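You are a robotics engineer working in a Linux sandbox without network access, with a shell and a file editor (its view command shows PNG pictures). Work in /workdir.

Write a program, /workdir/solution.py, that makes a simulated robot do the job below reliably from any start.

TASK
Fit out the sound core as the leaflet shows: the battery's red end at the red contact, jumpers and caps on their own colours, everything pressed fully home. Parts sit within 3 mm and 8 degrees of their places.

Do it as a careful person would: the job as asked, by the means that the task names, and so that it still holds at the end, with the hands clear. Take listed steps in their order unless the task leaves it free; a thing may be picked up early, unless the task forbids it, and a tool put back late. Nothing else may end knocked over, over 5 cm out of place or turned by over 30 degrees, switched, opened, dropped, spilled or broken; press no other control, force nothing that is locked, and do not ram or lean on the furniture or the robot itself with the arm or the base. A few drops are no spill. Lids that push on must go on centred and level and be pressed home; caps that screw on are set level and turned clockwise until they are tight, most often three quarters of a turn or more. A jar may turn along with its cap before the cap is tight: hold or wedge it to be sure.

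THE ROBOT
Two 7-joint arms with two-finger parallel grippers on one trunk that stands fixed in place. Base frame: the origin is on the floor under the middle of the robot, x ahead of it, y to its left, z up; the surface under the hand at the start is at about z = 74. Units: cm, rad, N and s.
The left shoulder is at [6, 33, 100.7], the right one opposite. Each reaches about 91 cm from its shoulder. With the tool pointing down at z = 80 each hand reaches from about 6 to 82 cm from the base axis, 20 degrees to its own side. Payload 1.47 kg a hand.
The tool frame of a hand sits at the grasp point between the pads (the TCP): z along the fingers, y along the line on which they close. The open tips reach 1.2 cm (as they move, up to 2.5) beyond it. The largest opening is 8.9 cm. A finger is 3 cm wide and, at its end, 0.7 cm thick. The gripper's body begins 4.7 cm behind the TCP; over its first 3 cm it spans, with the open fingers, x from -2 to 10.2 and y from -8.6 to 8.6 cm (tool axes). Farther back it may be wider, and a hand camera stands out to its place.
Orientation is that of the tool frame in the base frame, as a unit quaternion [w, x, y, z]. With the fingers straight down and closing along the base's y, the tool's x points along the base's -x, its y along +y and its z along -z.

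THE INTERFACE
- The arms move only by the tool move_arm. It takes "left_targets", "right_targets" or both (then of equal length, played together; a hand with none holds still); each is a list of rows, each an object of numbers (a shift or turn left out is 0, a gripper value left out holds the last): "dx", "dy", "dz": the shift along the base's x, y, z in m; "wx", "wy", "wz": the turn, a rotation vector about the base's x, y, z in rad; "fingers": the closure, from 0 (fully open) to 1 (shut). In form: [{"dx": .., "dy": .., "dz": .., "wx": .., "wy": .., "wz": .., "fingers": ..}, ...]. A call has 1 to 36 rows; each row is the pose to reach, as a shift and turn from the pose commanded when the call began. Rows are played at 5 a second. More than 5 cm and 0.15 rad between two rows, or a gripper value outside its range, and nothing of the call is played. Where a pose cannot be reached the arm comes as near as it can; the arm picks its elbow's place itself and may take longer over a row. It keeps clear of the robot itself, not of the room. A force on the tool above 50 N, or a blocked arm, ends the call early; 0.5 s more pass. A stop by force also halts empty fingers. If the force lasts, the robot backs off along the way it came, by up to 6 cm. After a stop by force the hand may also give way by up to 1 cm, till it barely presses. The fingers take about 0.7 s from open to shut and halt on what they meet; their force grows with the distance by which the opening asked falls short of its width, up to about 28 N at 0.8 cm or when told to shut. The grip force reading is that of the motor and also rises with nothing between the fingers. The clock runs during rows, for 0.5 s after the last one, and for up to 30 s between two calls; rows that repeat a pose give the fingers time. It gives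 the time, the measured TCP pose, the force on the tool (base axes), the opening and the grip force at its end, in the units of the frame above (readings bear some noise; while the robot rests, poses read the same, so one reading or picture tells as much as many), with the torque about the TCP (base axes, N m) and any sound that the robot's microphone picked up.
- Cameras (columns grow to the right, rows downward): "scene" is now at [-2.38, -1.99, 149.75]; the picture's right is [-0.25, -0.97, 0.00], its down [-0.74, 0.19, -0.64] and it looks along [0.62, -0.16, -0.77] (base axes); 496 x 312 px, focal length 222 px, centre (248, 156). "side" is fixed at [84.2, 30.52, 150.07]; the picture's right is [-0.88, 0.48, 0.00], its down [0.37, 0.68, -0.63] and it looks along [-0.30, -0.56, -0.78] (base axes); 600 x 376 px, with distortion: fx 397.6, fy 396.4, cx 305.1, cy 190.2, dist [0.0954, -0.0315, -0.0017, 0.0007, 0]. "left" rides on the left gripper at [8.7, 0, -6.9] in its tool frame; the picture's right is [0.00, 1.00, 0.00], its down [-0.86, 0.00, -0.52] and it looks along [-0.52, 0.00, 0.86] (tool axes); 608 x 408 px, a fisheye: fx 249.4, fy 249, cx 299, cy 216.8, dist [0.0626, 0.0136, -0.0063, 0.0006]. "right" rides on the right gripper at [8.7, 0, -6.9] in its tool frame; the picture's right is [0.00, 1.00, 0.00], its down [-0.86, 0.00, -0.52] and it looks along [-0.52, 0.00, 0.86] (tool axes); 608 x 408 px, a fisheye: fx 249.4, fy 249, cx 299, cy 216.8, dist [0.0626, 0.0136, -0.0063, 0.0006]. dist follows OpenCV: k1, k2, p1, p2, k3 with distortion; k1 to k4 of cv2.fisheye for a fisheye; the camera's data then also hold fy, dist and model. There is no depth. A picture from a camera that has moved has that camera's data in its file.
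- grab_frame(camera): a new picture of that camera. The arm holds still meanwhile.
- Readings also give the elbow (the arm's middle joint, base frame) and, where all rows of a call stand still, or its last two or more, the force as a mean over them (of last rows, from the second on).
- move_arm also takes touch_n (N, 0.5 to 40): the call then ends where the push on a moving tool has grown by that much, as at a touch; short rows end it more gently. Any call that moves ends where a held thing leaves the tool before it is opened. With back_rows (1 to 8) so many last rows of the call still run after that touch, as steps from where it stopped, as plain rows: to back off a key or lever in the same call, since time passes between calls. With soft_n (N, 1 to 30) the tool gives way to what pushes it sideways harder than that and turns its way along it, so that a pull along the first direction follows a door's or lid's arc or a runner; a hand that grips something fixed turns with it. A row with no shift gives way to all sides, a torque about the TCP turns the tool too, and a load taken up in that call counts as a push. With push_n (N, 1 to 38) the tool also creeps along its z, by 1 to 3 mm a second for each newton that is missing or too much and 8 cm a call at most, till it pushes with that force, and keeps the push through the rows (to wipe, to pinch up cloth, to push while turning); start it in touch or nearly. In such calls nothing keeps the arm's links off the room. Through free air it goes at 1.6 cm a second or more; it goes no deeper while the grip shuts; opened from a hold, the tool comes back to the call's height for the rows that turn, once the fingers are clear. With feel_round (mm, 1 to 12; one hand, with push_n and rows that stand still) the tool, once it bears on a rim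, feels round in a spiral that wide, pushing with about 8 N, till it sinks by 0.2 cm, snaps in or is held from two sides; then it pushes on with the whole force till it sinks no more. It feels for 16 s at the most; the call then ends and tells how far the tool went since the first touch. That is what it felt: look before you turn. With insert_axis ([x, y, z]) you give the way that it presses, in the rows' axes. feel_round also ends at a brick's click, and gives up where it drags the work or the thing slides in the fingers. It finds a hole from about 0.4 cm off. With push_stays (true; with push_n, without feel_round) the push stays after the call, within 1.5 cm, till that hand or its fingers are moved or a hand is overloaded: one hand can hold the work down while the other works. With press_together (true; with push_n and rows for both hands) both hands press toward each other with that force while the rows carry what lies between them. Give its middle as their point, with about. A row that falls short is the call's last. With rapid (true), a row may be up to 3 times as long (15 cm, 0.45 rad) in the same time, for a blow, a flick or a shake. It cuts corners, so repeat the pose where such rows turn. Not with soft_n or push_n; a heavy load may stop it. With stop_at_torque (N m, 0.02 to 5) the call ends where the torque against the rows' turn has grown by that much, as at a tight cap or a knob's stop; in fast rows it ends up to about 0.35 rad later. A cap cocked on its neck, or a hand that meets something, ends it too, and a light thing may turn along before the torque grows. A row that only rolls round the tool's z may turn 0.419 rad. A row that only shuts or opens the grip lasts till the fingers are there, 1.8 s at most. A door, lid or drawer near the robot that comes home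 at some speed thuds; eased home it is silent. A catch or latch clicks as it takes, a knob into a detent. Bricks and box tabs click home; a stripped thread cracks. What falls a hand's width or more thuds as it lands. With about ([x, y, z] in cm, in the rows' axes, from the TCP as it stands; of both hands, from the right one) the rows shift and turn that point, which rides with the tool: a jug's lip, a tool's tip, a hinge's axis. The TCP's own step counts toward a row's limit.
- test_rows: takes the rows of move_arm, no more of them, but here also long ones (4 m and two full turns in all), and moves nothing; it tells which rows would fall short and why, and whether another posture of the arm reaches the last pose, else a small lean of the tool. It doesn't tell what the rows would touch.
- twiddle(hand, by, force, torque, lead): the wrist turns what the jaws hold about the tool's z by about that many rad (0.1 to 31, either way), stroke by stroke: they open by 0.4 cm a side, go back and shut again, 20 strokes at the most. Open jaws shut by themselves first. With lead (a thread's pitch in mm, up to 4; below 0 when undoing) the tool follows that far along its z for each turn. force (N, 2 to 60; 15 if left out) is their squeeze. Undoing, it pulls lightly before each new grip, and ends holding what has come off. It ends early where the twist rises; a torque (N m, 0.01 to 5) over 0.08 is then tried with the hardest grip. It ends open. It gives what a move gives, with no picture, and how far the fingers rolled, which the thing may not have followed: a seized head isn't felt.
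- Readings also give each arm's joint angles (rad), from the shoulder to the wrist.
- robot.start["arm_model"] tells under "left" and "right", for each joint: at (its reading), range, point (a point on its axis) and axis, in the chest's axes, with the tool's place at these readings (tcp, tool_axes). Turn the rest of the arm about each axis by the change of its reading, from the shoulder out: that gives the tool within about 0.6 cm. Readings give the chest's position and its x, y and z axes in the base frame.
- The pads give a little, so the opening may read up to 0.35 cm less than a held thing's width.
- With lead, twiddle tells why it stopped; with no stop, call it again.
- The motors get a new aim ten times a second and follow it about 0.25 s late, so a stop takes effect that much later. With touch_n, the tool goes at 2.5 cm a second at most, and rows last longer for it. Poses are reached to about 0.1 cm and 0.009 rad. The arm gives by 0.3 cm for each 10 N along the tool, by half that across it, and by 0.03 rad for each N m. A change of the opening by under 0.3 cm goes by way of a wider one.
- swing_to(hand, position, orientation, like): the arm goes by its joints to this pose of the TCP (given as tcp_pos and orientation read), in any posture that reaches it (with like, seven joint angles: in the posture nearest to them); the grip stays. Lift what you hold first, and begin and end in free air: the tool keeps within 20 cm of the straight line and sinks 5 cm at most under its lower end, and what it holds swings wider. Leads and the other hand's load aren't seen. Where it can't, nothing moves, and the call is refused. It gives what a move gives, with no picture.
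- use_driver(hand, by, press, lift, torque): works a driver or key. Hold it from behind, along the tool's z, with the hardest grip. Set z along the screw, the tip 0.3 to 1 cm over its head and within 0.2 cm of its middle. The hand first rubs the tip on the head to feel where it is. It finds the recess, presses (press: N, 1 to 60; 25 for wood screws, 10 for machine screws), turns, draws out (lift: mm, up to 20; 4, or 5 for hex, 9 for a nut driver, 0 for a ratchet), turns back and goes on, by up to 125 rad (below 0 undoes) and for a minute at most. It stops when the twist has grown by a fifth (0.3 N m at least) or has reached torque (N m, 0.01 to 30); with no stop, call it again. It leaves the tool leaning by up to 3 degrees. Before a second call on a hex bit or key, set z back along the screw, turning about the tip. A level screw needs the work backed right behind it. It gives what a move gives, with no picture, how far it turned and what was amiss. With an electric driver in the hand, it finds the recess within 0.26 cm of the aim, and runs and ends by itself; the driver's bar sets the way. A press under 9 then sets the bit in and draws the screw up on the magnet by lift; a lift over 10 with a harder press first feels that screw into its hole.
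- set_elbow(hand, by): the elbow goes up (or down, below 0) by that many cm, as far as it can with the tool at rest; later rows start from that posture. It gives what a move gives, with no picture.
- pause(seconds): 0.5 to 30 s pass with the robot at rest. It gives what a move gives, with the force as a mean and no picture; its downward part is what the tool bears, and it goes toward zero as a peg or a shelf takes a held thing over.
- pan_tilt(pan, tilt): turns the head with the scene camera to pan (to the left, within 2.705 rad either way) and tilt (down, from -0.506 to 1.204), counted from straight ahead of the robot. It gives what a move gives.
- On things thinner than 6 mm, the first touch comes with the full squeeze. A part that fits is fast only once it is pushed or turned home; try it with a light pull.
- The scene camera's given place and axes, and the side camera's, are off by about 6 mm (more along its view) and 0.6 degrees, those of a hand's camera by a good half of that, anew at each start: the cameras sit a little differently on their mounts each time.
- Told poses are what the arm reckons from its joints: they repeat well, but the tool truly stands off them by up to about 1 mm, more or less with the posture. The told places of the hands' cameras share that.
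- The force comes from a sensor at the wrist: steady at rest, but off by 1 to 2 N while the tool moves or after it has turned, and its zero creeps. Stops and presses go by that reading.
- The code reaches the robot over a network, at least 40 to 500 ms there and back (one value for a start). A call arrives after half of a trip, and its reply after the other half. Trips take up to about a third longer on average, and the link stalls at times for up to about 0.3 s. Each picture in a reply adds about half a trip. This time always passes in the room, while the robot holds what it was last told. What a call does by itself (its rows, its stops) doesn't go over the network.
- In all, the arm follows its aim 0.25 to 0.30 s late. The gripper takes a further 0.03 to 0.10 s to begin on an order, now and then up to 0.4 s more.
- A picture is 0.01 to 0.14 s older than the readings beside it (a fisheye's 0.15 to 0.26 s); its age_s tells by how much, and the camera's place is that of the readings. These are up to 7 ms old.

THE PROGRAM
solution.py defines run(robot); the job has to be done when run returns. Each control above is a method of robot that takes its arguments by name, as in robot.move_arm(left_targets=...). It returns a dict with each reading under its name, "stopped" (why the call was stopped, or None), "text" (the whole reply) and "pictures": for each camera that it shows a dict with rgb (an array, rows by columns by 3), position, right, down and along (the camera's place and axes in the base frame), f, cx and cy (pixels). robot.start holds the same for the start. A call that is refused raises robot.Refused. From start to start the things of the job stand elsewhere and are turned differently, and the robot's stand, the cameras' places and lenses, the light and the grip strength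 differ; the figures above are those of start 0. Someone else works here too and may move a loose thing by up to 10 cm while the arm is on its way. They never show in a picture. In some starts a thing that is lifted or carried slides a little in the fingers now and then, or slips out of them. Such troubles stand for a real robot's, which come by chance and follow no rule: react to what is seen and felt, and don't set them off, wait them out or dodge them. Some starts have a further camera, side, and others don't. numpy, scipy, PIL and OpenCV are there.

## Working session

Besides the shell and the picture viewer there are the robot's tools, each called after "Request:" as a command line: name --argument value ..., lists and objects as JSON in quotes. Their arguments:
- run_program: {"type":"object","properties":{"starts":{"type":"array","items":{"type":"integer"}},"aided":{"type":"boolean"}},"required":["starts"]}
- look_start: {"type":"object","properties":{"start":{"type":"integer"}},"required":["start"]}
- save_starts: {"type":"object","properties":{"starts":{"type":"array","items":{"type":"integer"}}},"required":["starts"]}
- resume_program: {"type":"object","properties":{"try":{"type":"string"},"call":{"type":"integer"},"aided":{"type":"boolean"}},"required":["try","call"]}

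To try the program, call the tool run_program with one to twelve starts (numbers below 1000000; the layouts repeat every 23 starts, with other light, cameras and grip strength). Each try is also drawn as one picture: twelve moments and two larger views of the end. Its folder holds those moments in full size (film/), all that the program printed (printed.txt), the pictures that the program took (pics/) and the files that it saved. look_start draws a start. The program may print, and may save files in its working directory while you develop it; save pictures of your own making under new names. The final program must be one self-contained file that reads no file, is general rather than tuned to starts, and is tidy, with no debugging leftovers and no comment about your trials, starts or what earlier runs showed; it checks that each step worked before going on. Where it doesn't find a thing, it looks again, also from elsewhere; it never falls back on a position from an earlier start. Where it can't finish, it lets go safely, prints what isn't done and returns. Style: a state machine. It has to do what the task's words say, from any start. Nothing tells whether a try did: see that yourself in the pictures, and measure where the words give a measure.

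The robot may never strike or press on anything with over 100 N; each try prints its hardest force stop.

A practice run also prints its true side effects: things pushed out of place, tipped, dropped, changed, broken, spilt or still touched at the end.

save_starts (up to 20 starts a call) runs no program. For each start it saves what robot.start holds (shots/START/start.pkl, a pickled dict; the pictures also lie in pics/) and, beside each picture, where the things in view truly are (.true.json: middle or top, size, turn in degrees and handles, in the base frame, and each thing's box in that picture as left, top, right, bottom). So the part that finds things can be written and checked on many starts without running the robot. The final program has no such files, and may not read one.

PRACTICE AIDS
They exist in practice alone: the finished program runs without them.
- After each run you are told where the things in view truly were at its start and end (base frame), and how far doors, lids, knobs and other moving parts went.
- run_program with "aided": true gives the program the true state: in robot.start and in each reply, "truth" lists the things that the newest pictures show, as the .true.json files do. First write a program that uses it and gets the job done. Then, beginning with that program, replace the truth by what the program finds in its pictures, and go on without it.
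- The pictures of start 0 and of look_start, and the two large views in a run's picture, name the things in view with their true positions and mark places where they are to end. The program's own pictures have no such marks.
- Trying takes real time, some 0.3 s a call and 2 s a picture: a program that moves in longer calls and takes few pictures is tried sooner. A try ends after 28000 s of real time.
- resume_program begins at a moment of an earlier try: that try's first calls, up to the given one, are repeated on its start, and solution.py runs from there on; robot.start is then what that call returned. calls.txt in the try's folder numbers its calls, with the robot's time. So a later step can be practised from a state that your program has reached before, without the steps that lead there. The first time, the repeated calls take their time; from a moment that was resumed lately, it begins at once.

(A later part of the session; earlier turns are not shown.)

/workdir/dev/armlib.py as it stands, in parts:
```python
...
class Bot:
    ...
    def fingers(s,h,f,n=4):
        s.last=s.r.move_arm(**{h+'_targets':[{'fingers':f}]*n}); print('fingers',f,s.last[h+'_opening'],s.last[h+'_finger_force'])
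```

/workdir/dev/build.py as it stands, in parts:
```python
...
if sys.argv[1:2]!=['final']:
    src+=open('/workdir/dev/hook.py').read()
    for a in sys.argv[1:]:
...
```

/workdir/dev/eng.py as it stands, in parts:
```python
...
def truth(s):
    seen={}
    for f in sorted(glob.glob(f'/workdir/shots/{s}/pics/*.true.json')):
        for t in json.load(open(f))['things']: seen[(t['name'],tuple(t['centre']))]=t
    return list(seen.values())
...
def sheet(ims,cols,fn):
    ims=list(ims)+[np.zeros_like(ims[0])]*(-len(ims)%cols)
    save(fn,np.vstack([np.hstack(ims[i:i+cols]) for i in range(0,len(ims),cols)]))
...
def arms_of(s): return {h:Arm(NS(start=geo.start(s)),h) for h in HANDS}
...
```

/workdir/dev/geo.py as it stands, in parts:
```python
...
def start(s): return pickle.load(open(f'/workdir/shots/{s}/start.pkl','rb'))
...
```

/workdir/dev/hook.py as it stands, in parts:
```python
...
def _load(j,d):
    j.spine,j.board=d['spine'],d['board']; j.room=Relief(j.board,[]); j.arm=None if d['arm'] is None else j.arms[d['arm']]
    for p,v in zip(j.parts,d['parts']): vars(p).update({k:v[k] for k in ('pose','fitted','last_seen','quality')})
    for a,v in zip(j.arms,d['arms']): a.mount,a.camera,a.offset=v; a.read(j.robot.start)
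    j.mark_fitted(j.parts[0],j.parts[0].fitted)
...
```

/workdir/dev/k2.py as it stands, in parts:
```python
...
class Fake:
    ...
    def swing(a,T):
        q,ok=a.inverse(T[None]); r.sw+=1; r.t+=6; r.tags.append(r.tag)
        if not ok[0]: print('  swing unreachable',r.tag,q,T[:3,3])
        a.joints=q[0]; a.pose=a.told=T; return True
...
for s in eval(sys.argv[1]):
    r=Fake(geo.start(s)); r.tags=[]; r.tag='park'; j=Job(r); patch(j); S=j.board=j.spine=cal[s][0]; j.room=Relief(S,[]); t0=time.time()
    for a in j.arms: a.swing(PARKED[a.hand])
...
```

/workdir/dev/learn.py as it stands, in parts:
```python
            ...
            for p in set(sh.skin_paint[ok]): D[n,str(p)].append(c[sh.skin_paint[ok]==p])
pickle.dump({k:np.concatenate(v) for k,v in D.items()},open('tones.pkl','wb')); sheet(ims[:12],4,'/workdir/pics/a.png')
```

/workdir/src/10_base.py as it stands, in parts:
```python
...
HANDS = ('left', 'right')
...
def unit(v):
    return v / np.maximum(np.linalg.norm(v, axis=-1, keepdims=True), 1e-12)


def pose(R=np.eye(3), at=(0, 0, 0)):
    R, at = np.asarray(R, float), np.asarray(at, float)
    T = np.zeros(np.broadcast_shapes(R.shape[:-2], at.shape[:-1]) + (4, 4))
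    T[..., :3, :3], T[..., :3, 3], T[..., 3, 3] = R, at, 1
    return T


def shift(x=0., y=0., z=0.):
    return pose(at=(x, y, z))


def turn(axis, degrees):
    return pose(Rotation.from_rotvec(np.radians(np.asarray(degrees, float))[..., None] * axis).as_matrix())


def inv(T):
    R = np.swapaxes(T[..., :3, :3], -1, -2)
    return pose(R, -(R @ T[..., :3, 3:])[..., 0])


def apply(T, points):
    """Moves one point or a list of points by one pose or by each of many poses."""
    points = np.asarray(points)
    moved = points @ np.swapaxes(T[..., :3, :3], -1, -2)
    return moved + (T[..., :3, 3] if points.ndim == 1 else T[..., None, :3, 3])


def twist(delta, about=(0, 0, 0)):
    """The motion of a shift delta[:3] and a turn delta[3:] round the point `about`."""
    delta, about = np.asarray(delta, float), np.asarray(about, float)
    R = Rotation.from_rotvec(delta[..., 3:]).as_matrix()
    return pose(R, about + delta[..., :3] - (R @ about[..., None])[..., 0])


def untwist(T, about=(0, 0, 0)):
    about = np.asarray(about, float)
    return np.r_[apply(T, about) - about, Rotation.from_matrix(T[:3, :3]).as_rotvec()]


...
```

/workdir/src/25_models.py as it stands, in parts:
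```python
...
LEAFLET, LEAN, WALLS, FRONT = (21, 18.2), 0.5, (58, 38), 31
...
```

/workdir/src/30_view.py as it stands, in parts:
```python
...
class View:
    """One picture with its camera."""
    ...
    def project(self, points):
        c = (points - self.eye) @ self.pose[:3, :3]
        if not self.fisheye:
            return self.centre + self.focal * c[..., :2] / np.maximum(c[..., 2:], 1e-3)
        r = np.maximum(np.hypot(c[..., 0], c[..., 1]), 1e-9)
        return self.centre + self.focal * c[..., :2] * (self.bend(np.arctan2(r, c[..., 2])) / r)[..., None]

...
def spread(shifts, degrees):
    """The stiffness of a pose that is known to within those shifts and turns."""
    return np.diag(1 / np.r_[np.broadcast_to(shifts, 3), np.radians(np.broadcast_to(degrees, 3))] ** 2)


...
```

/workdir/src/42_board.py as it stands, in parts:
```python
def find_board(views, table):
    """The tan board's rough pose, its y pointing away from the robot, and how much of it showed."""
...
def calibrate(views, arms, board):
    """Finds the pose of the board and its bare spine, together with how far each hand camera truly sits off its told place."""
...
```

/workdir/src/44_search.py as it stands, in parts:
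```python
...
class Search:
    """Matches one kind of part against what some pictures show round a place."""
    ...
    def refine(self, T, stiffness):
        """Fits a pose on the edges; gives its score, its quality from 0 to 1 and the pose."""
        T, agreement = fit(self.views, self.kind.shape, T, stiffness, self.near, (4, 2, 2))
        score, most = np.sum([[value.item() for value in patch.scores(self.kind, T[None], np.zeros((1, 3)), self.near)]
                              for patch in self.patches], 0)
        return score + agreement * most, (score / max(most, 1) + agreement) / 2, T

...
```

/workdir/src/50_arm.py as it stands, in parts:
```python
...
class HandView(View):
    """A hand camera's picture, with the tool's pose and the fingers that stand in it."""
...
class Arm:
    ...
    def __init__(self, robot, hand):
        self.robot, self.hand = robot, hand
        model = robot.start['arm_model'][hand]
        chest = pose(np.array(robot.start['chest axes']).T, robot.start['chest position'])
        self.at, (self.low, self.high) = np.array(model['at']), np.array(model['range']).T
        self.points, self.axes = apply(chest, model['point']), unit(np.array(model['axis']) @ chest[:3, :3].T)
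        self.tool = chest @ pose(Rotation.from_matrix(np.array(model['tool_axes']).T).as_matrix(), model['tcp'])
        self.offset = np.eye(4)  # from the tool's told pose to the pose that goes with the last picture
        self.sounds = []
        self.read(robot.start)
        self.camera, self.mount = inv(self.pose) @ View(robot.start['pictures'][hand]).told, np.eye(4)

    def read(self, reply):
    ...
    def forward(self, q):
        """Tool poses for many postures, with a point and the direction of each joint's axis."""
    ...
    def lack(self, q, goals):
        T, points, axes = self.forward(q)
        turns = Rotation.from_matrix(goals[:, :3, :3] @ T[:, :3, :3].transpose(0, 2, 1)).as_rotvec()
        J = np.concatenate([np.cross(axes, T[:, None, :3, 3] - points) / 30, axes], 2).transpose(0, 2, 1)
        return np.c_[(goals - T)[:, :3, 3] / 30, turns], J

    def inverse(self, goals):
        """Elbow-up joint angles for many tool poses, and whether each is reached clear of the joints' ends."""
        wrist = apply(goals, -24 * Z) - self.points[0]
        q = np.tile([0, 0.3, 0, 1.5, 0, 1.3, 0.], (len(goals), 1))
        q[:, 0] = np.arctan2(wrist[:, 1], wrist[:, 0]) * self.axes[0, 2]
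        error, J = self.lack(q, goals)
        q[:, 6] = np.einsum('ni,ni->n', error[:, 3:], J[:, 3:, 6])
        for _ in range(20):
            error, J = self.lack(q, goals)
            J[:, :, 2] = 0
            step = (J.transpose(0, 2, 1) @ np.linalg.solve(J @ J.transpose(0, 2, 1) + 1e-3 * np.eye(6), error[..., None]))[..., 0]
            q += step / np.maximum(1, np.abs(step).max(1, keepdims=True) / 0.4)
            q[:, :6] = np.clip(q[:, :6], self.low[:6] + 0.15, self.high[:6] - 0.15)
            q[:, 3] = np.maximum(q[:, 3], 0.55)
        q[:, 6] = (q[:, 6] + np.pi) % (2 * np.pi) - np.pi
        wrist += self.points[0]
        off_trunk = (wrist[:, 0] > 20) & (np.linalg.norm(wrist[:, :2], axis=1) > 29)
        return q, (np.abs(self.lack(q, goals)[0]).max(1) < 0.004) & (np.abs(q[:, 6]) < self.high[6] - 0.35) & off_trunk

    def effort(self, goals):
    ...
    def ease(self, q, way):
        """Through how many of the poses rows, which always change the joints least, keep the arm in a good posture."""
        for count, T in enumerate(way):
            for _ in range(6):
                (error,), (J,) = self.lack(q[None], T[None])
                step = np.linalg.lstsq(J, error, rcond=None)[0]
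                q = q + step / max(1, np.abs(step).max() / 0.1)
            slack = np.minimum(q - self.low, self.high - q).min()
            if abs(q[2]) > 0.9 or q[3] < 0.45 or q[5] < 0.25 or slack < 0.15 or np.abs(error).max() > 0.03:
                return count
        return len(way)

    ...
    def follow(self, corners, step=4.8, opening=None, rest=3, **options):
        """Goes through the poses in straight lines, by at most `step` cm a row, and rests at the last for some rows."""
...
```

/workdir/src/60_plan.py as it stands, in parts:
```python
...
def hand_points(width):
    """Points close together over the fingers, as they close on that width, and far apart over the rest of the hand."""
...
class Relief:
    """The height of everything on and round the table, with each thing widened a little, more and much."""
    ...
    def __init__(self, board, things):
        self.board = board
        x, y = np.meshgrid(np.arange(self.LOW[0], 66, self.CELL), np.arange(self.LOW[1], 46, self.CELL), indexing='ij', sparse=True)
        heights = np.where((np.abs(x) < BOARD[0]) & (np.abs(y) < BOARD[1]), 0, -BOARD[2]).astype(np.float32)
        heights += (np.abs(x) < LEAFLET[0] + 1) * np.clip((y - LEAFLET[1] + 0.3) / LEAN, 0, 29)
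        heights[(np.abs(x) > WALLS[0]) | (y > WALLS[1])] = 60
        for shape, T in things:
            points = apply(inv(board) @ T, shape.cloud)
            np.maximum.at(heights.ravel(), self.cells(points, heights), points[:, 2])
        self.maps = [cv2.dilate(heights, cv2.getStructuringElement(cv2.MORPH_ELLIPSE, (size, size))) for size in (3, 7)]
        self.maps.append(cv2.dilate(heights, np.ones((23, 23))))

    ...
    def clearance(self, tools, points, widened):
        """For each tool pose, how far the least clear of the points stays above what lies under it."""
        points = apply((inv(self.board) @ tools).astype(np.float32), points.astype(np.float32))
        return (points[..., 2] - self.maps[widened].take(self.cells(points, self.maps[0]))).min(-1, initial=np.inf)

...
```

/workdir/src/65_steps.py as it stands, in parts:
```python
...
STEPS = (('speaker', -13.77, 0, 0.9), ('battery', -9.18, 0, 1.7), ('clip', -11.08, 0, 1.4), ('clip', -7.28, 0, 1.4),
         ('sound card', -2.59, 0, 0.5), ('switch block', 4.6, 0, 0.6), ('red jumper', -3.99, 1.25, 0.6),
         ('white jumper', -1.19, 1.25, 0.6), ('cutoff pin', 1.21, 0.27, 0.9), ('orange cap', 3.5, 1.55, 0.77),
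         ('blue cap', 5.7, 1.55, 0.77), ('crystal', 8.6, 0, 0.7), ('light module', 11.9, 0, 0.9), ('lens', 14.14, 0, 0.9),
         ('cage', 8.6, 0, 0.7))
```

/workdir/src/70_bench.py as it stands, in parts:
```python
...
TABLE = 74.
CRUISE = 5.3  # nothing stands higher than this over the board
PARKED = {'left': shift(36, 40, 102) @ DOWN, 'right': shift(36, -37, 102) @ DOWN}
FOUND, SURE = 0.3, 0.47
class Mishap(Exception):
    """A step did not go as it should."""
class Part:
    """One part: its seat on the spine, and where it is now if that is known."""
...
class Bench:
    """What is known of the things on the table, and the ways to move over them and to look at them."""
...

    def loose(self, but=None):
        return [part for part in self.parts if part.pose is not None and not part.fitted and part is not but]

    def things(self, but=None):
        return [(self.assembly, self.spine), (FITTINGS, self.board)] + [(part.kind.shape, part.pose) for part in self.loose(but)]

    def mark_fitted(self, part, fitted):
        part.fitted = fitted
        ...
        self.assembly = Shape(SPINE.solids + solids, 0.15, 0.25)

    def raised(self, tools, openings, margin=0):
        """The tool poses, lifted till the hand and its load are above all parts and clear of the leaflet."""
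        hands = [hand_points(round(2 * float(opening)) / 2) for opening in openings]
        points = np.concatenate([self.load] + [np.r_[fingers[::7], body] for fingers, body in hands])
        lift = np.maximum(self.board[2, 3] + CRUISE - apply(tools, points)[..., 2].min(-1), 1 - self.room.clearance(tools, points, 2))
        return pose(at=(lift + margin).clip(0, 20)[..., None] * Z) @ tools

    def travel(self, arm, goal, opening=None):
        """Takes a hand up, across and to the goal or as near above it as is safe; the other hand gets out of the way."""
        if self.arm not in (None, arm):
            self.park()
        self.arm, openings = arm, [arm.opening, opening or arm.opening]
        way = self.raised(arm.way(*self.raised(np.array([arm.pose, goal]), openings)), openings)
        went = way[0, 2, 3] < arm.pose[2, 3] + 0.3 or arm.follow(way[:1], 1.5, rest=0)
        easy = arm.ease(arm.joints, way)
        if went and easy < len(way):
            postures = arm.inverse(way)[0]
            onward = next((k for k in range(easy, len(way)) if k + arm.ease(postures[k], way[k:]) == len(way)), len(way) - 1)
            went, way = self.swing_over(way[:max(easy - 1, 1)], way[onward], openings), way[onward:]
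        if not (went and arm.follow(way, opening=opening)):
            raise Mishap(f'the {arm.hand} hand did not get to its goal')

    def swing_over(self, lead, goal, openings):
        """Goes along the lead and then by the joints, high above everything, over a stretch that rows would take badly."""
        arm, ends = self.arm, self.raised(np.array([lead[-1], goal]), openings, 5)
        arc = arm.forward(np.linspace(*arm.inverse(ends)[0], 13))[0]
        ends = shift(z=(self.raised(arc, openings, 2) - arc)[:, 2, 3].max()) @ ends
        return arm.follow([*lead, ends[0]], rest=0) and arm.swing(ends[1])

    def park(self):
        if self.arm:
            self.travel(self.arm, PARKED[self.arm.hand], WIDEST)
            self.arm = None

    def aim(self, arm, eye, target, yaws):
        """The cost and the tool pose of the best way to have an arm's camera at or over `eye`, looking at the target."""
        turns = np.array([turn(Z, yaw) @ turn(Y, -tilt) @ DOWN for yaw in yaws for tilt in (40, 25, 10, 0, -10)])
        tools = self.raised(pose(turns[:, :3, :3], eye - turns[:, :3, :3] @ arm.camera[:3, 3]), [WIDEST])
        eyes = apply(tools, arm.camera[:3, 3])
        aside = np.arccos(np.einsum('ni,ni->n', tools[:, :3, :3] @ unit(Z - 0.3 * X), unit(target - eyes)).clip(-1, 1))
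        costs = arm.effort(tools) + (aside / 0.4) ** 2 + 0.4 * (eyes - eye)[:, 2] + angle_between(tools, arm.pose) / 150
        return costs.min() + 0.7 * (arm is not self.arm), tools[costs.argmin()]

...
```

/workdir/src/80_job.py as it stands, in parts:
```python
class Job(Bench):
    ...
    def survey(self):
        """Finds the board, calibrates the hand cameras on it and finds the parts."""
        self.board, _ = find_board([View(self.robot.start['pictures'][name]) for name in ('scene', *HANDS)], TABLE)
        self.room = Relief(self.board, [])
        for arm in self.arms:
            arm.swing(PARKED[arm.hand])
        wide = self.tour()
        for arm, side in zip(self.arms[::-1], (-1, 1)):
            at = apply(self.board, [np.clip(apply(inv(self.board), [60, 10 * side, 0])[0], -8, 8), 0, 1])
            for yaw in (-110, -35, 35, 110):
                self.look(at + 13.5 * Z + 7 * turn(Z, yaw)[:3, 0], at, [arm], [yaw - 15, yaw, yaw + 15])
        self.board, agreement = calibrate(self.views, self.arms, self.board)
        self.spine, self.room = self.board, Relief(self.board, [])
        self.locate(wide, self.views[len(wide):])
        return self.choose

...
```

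```bash
cd /workdir/dev && cat > t2.py <<'E'
from eng import *
from PIL import Image
ims=[]
for s in (0,3,4,9,16,20):
    st=geo.start(s); v=View(st['pictures']['scene']); sp=[t for t in truth(s) if 'spine' in t['name']][0]; c=np.array(sp['centre']); c[2]=75.1
    B=shift(*c)@turn(Z,-90); im=np.ascontiguousarray((255*(v.rgb/255)**.7).astype(np.uint8))
    for x,y in((58,38),(-58,38),(58,-31),(-58,-31),(58,0),(-58,0)):
        p=v.project(apply(B,[(x,y,-1.1),(x,y,25)])).astype(int); cv2.line(im,tuple(p[0]),tuple(p[1]),(255,0,0),1)
    cv2.polylines(im,[v.project(apply(B,[(58,38,-1.1),(-58,38,-1.1),(-58,-31,-1.1),(58,-31,-1.1)])).astype(np.int32)],True,(0,255,0))
    cv2.putText(im,f'{s} {c[:2]}',(5,15),0,.5,(255,255,0)); ims.append(im)
sheet(ims,3,'/workdir/pics/a.png')
E
python t2.py
```

```text
(no output)
```

View /workdir/pics/a.png

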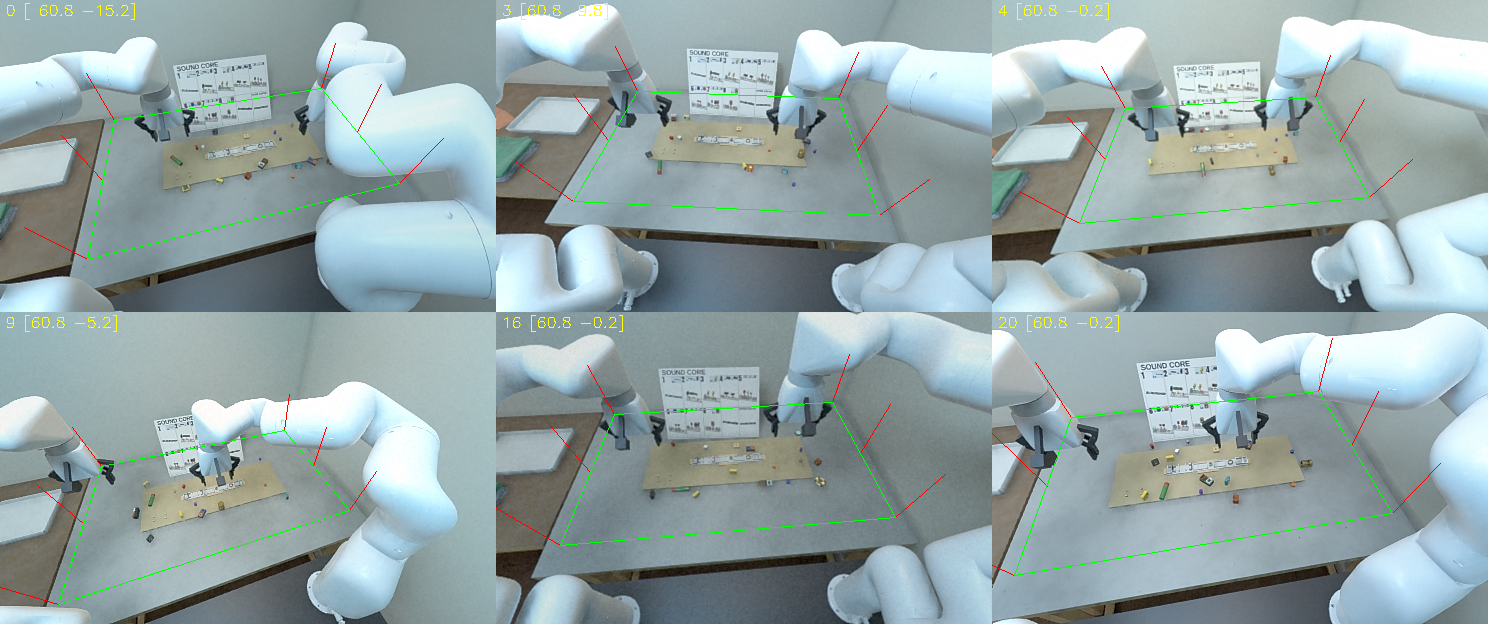

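```bash
cd /workdir && python - <<'E'
p='src/60_plan.py'; s=open(p).read()
s=s.replace("heights[(np.abs(x) > WALLS[0]) | (y > WALLS[1])] = 60","heights[(x > WALLS[0]) | (y > WALLS[1])] = 60")
open(p,'w').write(s)
p='src/70_bench.py'; s=open(p).read()
s=s.replace("shift(36, -37, 102)","shift(36, -35, 102)")
s=s.replace('''    def loose(self, but=None):''','''    def set_board(self, board):
        self.board, self.spine, self.room = board, board, Relief(board, [])
        for arm in self.arms:
            arm.wall = board @ shift(WALLS[0])

    def loose(self, but=None):''')
open(p,'w').write(s)
p='src/50_arm.py'; s=open(p).read()
s=s.replace("        self.sounds = []\n","        self.sounds, self.wall = [], None\n")
s=s.replace('''        wrist += self.points[0]
        off_trunk = (wrist[:, 0] > 20) & (np.linalg.norm(wrist[:, :2], axis=1) > 29)
        return q, (np.abs(self.lack(q, goals)[0]).max(1) < 0.004) & (np.abs(q[:, 6]) < self.high[6] - 0.35) & off_trunk
''','''        return q, (np.abs(self.lack(q, goals)[0]).max(1) < 0.004) & (np.abs(q[:, 6]) < self.high[6] - 0.35) & self.free(q)

    def free(self, q):
        """Which postures keep the wrist off the trunk and the links off the wall."""
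        points = self.forward(q)[1]
        off_trunk = (points[:, 5, 0] > 20) & (np.linalg.norm(points[:, 5, :2], axis=1) > 29)
        return off_trunk & (apply(inv(self.wall), points)[..., 0].max(1) < -7)
''')
s=s.replace('''            if abs(q[2]) > 0.9 or q[3] < 0.45 or q[5] < 0.25 or slack < 0.15 or np.abs(error).max() > 0.03:
''','''            if min(0.9 - abs(q[2]), q[3] - 0.45, q[5] - 0.25, slack - 0.15, 0.03 - np.abs(error).max()) < 0 or not self.free(q[None])[0]:
''')
open(p,'w').write(s)
p='src/80_job.py'; s=open(p).read()
s=s.replace('''        self.board, _ = find_board([View(self.robot.start['pictures'][name]) for name in ('scene', *HANDS)], TABLE)
        self.room = Relief(self.board, [])
''','''        self.set_board(find_board([View(self.robot.start['pictures'][name]) for name in ('scene', *HANDS)], TABLE)[0])
''').replace('''        self.board, agreement = calibrate(self.views, self.arms, self.board)
        self.spine, self.room = self.board, Relief(self.board, [])
''','''        board, agreement = calibrate(self.views, self.arms, self.board)
        self.set_board(board)
''')
open(p,'w').write(s)
p='dev/hook.py'; s=open(p).read()
s=s.replace("j.spine,j.board=d['spine'],d['board']; j.room=Relief(j.board,[]);","j.set_board(d['board']); j.spine=d['spine'];")
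open(p,'w').write(s)
p='dev/k2.py'; s=open(p).read()
s=s.replace("S=j.board=j.spine=cal[s][0]; j.room=Relief(S,[])","S=cal[s][0]; j.set_board(S)")
open(p,'w').write(s)
E
cd dev; export OMP_NUM_THREADS=1 OPENBLAS_NUM_THREADS=1; python - <<'E'
from eng import *
a=arms_of(2)['right']; T,p,ax=a.forward(a.joints[None]); print(p[0].round(1),T[0,:3,3],a.reply['right_elbow'])
E
(python k2.py "SURVEYED[:7]" > o1.txt 2>&1 &  python k2.py "SURVEYED[7:]" > o2.txt 2>&1; wait); cat o1.txt o2.txt | cut -c1-250 | awk '/^ /{n++; if(n<=2)print; next} {n=0; print}'
```

```text
[[  6.  -33.  100.7]
 [  6.  -33.  100.7]
 [  4.9 -42.2 128.5]
 [  9.4 -39.6 129.5]
 [ 37.9 -19.6 124.8]
 [ 37.9 -19.6 124.8]
 [ 43.8 -14.9 115.1]] [ 43.831 -14.916 100.132] [9.4, -39.62, 129.5]
  swing unreachable pick clip [[ 1.007  0.291  0.     2.191 -1.818  0.715  2.384]] [45.041  9.822 87.865]
0 (12, 20) 28s moves 126 swings {'park': 2, 'cal': 1, 'carry battery': 1, 'pick clip': 1, 'carry clip': 1} regrips []
1 (12, 20) 46s moves 163 swings {'park': 2, 'cal': 1, 'pick battery': 1, 'carry clip': 1, 'pick white jumper': 1} regrips ['clip', 'clip', 'red jumper']
2 (12, 20) 20s moves 122 swings {'park': 2, 'tour': 1, 'cal': 1} regrips []
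3 (12, 20) 45s moves 160 swings {'park': 2, 'tour': 1, 'cal': 1, 'carry clip': 2, 'pick red jumper': 1, 'pick cage': 1} regrips ['clip', 'clip', 'light module']
  swing unreachable pick cage [[ 1.236  0.601  0.     1.725 -1.345  1.014  2.18 ]] [ 42.196 -20.872  87.932]
4 (12, 20) 58s moves 159 swings {'park': 2, 'tour': 1, 'cal': 1, 'pick white jumper': 1, 'carry lens': 1, 'pick cage': 1, 'carry cage': 1} regrips ['sound card', 'switch block', 'white jumper']
5 (12, 20) 25s moves 136 swings {'park': 2, 'cal': 1, 'carry battery': 1, 'carry clip': 1, 'insp red jumper': 1} regrips ['red jumper']
6 (12, 20) 26s moves 130 swings {'park': 2, 'cal': 1} regrips ['cage']
8 (12, 20) 38s moves 137 swings {'park': 2, 'cal': 1, 'pick battery': 1, 'pick blue cap': 1, 'carry blue cap': 1, 'pick lens': 1} regrips ['blue cap']
9 (12, 20) 43s moves 144 swings {'park': 2, 'tour': 1, 'cal': 1} regrips ['battery', 'sound card']
  BAD pick sound card left [ 0.003  0.774  0.318  0.92  -0.207  1.567  0.725] [72.605 21.885 98.604]
  swing unreachable pick sound card [[0.238 1.324 0.    0.55  0.017 2.173 0.791]] [76.599 15.426 98.438]
11 (12, 20) 46s moves 176 swings {'park': 2, 'cal': 1, 'pick clip': 1, 'pick sound card': 1, 'carry sound card': 1, 'pick switch block': 2, 'carry white jumper': 1} regrips ['clip', 'clip', 'white jumper', 'cage']
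13 (12, 20) 36s moves 153 swings {'park': 2, 'cal': 1, 'pick clip': 1, 'carry light module': 1} regrips ['speaker', 'light module']
14 (12, 20) 43s moves 159 swings {'park': 2, 'cal': 1, 'pick red jumper': 1} regrips ['clip', 'clip', 'white jumper']
16 (12, 20) 45s moves 157 swings {'park': 2, 'tour': 1, 'cal': 1, 'pick red jumper': 1} regrips ['battery', 'lens', 'cage']
19 (12, 20) 53s moves 174 swings {'park': 2, 'cal': 1, 'pick battery': 1, 'pick clip': 1, 'pick red jumper': 1, 'insp cutoff pin': 1} regrips ['red jumper', 'cutoff pin', 'cutoff pin', 'lens']
```

```bash
cd /workdir && python - <<'E'
p='src/70_bench.py'; s=open(p).read()
a=s.index("    def raised(self, tools, openings, margin=0):"); b=s.index("    def park(self):")
s=s[:a]+'''    def raised(self, tools, openings, margin=0):
        """The tool poses, lifted till the hand and its load are above all parts, and drawn back from the leaflet."""
        hands = [hand_points(round(2 * float(opening)) / 2) for opening in openings]
        points = np.concatenate([self.load] + [np.r_[fingers[::7], body] for fingers, body in hands])
        lift = self.board[2, 3] + CRUISE + margin - apply(tools, points)[..., 2].min(-1)
        tools = pose(at=lift.clip(0)[:, None] * Z) @ tools
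        back = LEAN * (1 - self.room.clearance(tools, points, 2)).clip(0, 24)
        return pose(at=-back[:, None] * self.board[:3, 1]) @ tools

    def travel(self, arm, goal, opening=None):
        """Takes a hand up, across and to the goal or as near above it as is safe; the other hand gets out of the way."""
        if self.arm not in (None, arm):
            self.park()
        self.arm, openings = arm, [arm.opening, opening or arm.opening]
        way = self.raised(arm.way(*self.raised(np.array([arm.pose, goal]), openings)), openings)
        went = way[0, 2, 3] < arm.pose[2, 3] + 0.3 or arm.follow(way[:1], 1.5, rest=0)
        easy, last = arm.ease(arm.joints, way), len(way) - 1
        if went and easy <= last:
            postures, reached = arm.inverse(self.raised(way, openings, 5))
            onward = next((k for k in range(easy, last) if reached[k] and k + arm.ease(postures[k], way[k:]) > last), last)
            went, way = self.swing_over(way[:max(easy - 1, 1)], way[onward], openings), way[onward:]
        if not (went and arm.follow(way, opening=opening)):
            raise Mishap(f'the {arm.hand} hand did not get to its goal')

    def swing_over(self, lead, goal, openings):
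        """Goes along the lead and then by the joints, high above everything, over a stretch that rows would take badly."""
        arm, ends = self.arm, self.raised(np.array([lead[-1], goal]), openings, 5)
        arc = arm.forward(np.linspace(*arm.inverse(ends)[0], 13))[0]
        ends = shift(*max((self.raised(arc, openings, 2) - arc)[:, :3, 3], key=np.linalg.norm)) @ ends
        return arm.follow([*lead, ends[0]], rest=0) and arm.swing(ends[1])

'''+s[b:]
s=s.replace("0.4 * (eyes - eye)[:, 2]","0.4 * np.linalg.norm(eyes - eye, axis=1)")
open(p,'w').write(s)
E
cd dev; export OMP_NUM_THREADS=1 OPENBLAS_NUM_THREADS=1; 
(python k2.py "SURVEYED[:7]" > o1.txt 2>&1 &  python k2.py "SURVEYED[7:]" > o2.txt 2>&1; wait); cat o1.txt o2.txt | cut -c1-250 | awk '/^ /{n++; if(n<=2)print; next} {n=0; print}' | sed "s/'//g; s/park: 2, //; s/regrips.*//"
```

```text
  swing unreachable pick clip [[ 1.007  0.291  0.     2.191 -1.818  0.715  2.384]] [45.041  9.822 87.865]
0 (12, 20) 25s moves 126 swings {cal: 1, carry battery: 1, pick clip: 1, carry clip: 1} 
1 (12, 20) 43s moves 163 swings {cal: 1, pick battery: 1, carry clip: 1, pick white jumper: 1} 
2 (12, 20) 20s moves 122 swings {tour: 1, cal: 1} 
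3 (12, 20) 45s moves 160 swings {tour: 1, cal: 1, carry clip: 2, pick red jumper: 1, pick cage: 1} 
  swing unreachable pick cage [[ 1.236  0.601  0.     1.725 -1.345  1.014  2.18 ]] [ 42.196 -20.872  87.932]
4 (12, 20) 56s moves 159 swings {tour: 1, cal: 1, pick white jumper: 1, carry lens: 1, pick cage: 1, carry cage: 1} 
5 (12, 20) 25s moves 136 swings {cal: 1, carry battery: 1, carry clip: 1, insp red jumper: 1} 
6 (12, 20) 26s moves 130 swings {cal: 1} 
8 (12, 20) 34s moves 137 swings {cal: 1, pick battery: 1, pick blue cap: 1, carry blue cap: 1, pick lens: 1} 
9 (12, 20) 41s moves 144 swings {tour: 1, cal: 1} 
  BAD pick sound card left [ 0.003  0.774  0.318  0.92  -0.207  1.567  0.725] [72.605 21.885 98.604]
  swing unreachable pick sound card [[0.238 1.324 0.    0.55  0.017 2.173 0.791]] [76.599 15.426 98.438]
11 (12, 20) 49s moves 175 swings {cal: 1, pick clip: 1, pick sound card: 1, carry sound card: 1, pick switch block: 1, carry white jumper: 1} 
13 (12, 20) 34s moves 153 swings {cal: 1, pick clip: 1, carry light module: 1} 
14 (12, 20) 42s moves 159 swings {cal: 1, pick red jumper: 1} 
16 (12, 20) 47s moves 157 swings {tour: 1, cal: 1, pick red jumper: 1} 
19 (12, 20) 48s moves 174 swings {cal: 1, pick battery: 1, pick clip: 1, pick red jumper: 1, insp cutoff pin: 1} 
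```

```bash
cd /workdir && python - <<'E'
p='src/70_bench.py'; s=open(p).read()
s=s.replace('''        ends = shift(*max((self.raised(arc, openings, 2) - arc)[:, :3, 3], key=np.linalg.norm)) @ ends
        return arm.follow([*lead, ends[0]], rest=0) and arm.swing(ends[1])
''','''        ends[:, :2, 3] += max((self.raised(arc, openings) - arc)[:, :2, 3], key=np.linalg.norm)
        return arm.follow([*lead, ends[0]], rest=0) and arm.swing(ends[1])
''')
open(p,'w').write(s)
E
cat > dev/h1.py <<'E'
# in-hand slide detection on dumps: false alarms and synthetic slides
from eng import *
rng=np.random.default_rng(0)
def load(f):
    d=pickle.load(open(f,'rb')); j=NS(); arm=NS(mount=d['mount'],camera=d['camera'])
    b=Bench.__new__(Bench); b.parts=[Part(*s) for s in STEPS]; b.board,b.spine=d['board'],d['spine']
    for p,fi,T in zip(b.parts,d['fitted'],d['poses']): p.fitted,p.pose=fi,T
    b.mark_fitted(b.parts[0],b.parts[0].fitted); b.part=b.parts[d['step']]
    return d,b,HandView(d['pic'],arm,d['opening'])
def held(b,view,gripped):
    kind=b.part.kind; T=view.tool@gripped
    middle, closer = apply(T, kind.shape.middle), view.tool[:3, 1]
    ray = unit(middle - view.eye); across = np.cross(closer, ray)
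    axes = np.kron(np.eye(2), np.array([across, closer, ray]).T)
    search = Search(kind, middle, 1.2, [view], b.board, b.things(b.part))
    s0,q0,T0 = search.refine(T, axes @ spread((0.2, 0.1, 0.002), (0.3, 0.1, 0.3)) @ axes.T)
    turns=twist(np.c_[np.zeros((13,3)),np.radians(np.arange(-30,31,5))[:,None]*closer],middle)
    best=max((search.refine(S, axes @ spread((0.2, 0.1, 0.002), (0.3, 5, 0.3)) @ axes.T) for S in search.best(turns@T,np.arange(-1,1.01,.07)[:,None]*across,1)),key=lambda r:r[0])
    f=lambda S:(untwist(S@inv(T),middle)[:3]@across,np.degrees(untwist(S@inv(T),middle)[3:]@closer))
    return (s0,q0,*f(T0)),(*best[:2],*f(best[2])),across
if __name__=='__main__':
    out=[]
    for f in sorted(glob.glob('/workdir/runs/013_start*/d*_carry.pkl')+glob.glob('/workdir/runs/013_start*/d*_align.pkl'))[int(sys.argv[1])::2]:
        d,b,v=load(f); a,c,_=held(b,v,d['gripped'])
        dn=v.tool[:3,:3].T@-Z; G=shift(*-.4*dn)@d['gripped']; a2,c2,ac=held(b,v,G)
        out.append((f[14:],b.part.kind.name,a,c,a2,c2,-.4*ac[2]))
    pickle.dump(out,open(f'h1_{sys.argv[1]}.pkl','wb'))
E
cd dev; export OMP_NUM_THREADS=1 OPENBLAS_NUM_THREADS=1; time (python h1.py 0 & python h1.py 1; wait); python - <<'E'
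import pickle,numpy as np
np.set_printoptions(precision=2,suppress=True,linewidth=170)
o=pickle.load(open('h1_0.pkl','rb'))+pickle.load(open('h1_1.pkl','rb')); print(len(o))
for k in dict.fromkeys(r[1] for r in o):
    R=[r for r in o if r[1]==k]; a,c,a2,c2=(np.array([r[i] for r in R]) for i in (2,3,4,5)); t=np.array([r[6] for r in R])
    print(f'{k:13s} q {a[:,1].min():.2f}-{a[:,1].max():.2f} |dx| {abs(a[:,2]).max():.2f} free dx {abs(c[:,2]).max():.2f} rot {c[:,3].min():.0f}..{c[:,3].max():.0f} gain {(c[:,1]-a[:,1]).max():.2f} | slid: true {t.mean():.2f} err {abs(c2[:,2]-t).max():.2f} keptdx {a2[:,2].min():.2f}..{a2[:,2].max():.2f} gain {(c2[:,1]-a2[:,1]).min():.2f}')
E
```

```text
146
speaker       q 0.39-0.49 |dx| 0.10 free dx 0.32 rot -1..47 gain 0.03 | slid: true 0.25 err 0.27 keptdx -0.08..0.25 gain -0.10
battery       q 0.43-0.73 |dx| 0.05 free dx 0.18 rot -24..15 gain 0.07 | slid: true 0.17 err 0.32 keptdx -0.07..0.23 gain -0.06
clip          q 0.31-0.61 |dx| 0.11 free dx 0.18 rot -6..29 gain 0.06 | slid: true 0.25 err 0.46 keptdx -0.05..0.10 gain -0.01
sound card    q 0.35-0.47 |dx| 0.02 free dx 0.03 rot -1..1 gain 0.01 | slid: true 0.26 err 0.05 keptdx 0.10..0.16 gain 0.03
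switch block  q 0.24-0.49 |dx| 0.04 free dx 0.73 rot -2..28 gain 0.03 | slid: true 0.23 err 0.79 keptdx -0.10..0.25 gain -0.16
red jumper    q 0.34-0.52 |dx| 0.04 free dx 0.21 rot -2..31 gain 0.09 | slid: true 0.30 err 0.26 keptdx -0.08..0.28 gain 0.03
white jumper  q 0.07-0.28 |dx| 0.07 free dx 0.87 rot 8..42 gain 0.05 | slid: true 0.24 err 0.47 keptdx -0.09..0.21 gain -0.10
cutoff pin    q 0.25-0.41 |dx| 0.04 free dx 0.96 rot -29..7 gain 0.06 | slid: true 0.17 err 0.65 keptdx 0.06..0.19 gain -0.08
orange cap    q 0.21-0.42 |dx| 0.07 free dx 0.72 rot 16..32 gain 0.08 | slid: true 0.28 err 0.69 keptdx -0.13..0.21 gain -0.08
blue cap      q 0.25-0.36 |dx| 0.02 free dx 0.64 rot 15..24 gain 0.06 | slid: true 0.28 err 0.62 keptdx -0.00..0.04 gain 0.22
crystal       q 0.43-0.54 |dx| 0.05 free dx 0.06 rot -3..3 gain 0.11 | slid: true 0.28 err 0.07 keptdx -0.19..0.29 gain 0.00
light module  q 0.47-0.64 |dx| 0.03 free dx 0.10 rot 4..29 gain 0.10 | slid: true 0.28 err 0.14 keptdx -0.08..0.25 gain 0.01
lens          q 0.53-0.60 |dx| 0.04 free dx 0.09 rot -1..10 gain 0.05 | slid: true 0.26 err 0.06 keptdx -0.08..0.19 gain 0.02
cage          q 0.40-0.50 |dx| 0.03 free dx 0.03 rot -1..0 gain 0.02 | slid: true 0.27 err 0.05 keptdx -0.08..0.11 gain 0.10
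real	0m19.679s
user	0m35.116s
sys	0m0.757s
```

```bash
cd /workdir/dev; cat > h2.py <<'E'
from h1 import *
def held2(b,view,gripped):
    kind=b.part.kind; T=view.tool@gripped
    middle, closer = apply(T, kind.shape.middle), view.tool[:3, 1]
    ray = unit(middle - view.eye); across = np.cross(closer, ray)
    axes = np.kron(np.eye(2), np.array([across, closer, ray]).T)
    search = Search(kind, middle, 1.2, [view], b.board, b.things(b.part)); K=axes @ spread((0.1, 0.1, 0.002), (0.3, 0.1, 0.3)) @ axes.T
    r=[search.refine(shift(*t*across)@T,K) for t in np.arange(-.9,.91,.15)]
    f=lambda S:untwist(S@inv(T),middle)[:3]@across
    return np.array([(s,q,f(S)) for s,q,S in r]),across
out=[]
for f in sorted(glob.glob('/workdir/runs/013_start*/d*_carry.pkl')+glob.glob('/workdir/runs/013_start*/d*_align.pkl'))[int(sys.argv[1])::2]:
    d,b,v=load(f); a,ac=held2(b,v,d['gripped'])
    dn=v.tool[:3,:3].T@-Z; G=shift(*-.4*dn)@d['gripped']; a2,ac=held2(b,v,G)
    out.append((f[14:],b.part.kind.name,a,a2,-.4*ac[2]))
pickle.dump(out,open(f'h1_{sys.argv[1]}.pkl','wb'))
E
export OMP_NUM_THREADS=1 OPENBLAS_NUM_THREADS=1; time (python h2.py 0 & python h2.py 1; wait); python - <<'E'
import pickle,numpy as np
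np.set_printoptions(precision=2,suppress=True,linewidth=170)
o=pickle.load(open('h1_0.pkl','rb'))+pickle.load(open('h1_1.pkl','rb')); print(len(o))
def margin(a,c=1):
    n=abs(a[:,2])<.13
    return a[~n,c].max()-(a[n,c].max() if n.any() else a[6,c])
for k in dict.fromkeys(r[1] for r in o):
    R=[r for r in o if r[1]==k]
    print(f'{k:13s}','none',np.sort([margin(r[2]) for r in R])[::-1][:4],'slid',np.sort([margin(r[3]) for r in R])[:4],'err',np.sort([abs(r[3][r[3][:,1].argmax(),2]-r[4]) for r in R])[-2:])
E
```

```text
146
speaker       none [-0.07 -0.15 -0.19 -0.2 ] slid [0.   0.01 0.02 0.02] err [0.11 0.11]
battery       none [-0.02 -0.03 -0.04 -0.06] slid [-0.07 -0.06 -0.05 -0.04] err [0.11 0.15]
clip          none [-0.11 -0.12 -0.13 -0.14] slid [-0.41 -0.12  0.06  0.09] err [0.12 0.14]
sound card    none [-0.15 -0.17 -0.18 -0.19] slid [0.16 0.17 0.19 0.19] err [0.03 0.03]
switch block  none [-0.14 -0.18 -0.18 -0.2 ] slid [-0.32 -0.26  0.    0.  ] err [0.07 0.07]
red jumper    none [-0.08 -0.09 -0.14 -0.16] slid [0.   0.   0.04 0.07] err [0.1  0.14]
white jumper  none [0.09 0.04 0.03 0.02] slid [0.   0.   0.07 0.09] err [0.07 0.7 ]
cutoff pin    none [-0.06 -0.07 -0.08 -0.12] slid [-0.08 -0.    0.    0.  ] err [0.05 0.06]
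orange cap    none [-0.07 -0.08 -0.09 -0.11] slid [0.07 0.08 0.15 0.23] err [0.06 0.07]
blue cap      none [-0.17 -0.19 -0.2  -0.2 ] slid [0.14 0.14 0.15 0.21] err [0.02 0.02]
crystal       none [-0.19 -0.26 -0.27 -0.29] slid [0.05 0.22 0.23 0.28] err [0.05 0.1 ]
light module  none [-0.09 -0.1  -0.13 -0.15] slid [-0.03  0.    0.02  0.15] err [0.03 0.37]
lens          none [-0.16 -0.2  -0.2  -0.21] slid [0.12 0.14 0.15 0.31] err [0.07 0.08]
cage          none [-0.16 -0.17 -0.17 -0.17] slid [0.09 0.1  0.11 0.11] err [0.03 0.03]
real	0m54.641s
user	1m43.616s
sys	0m0.459s
```

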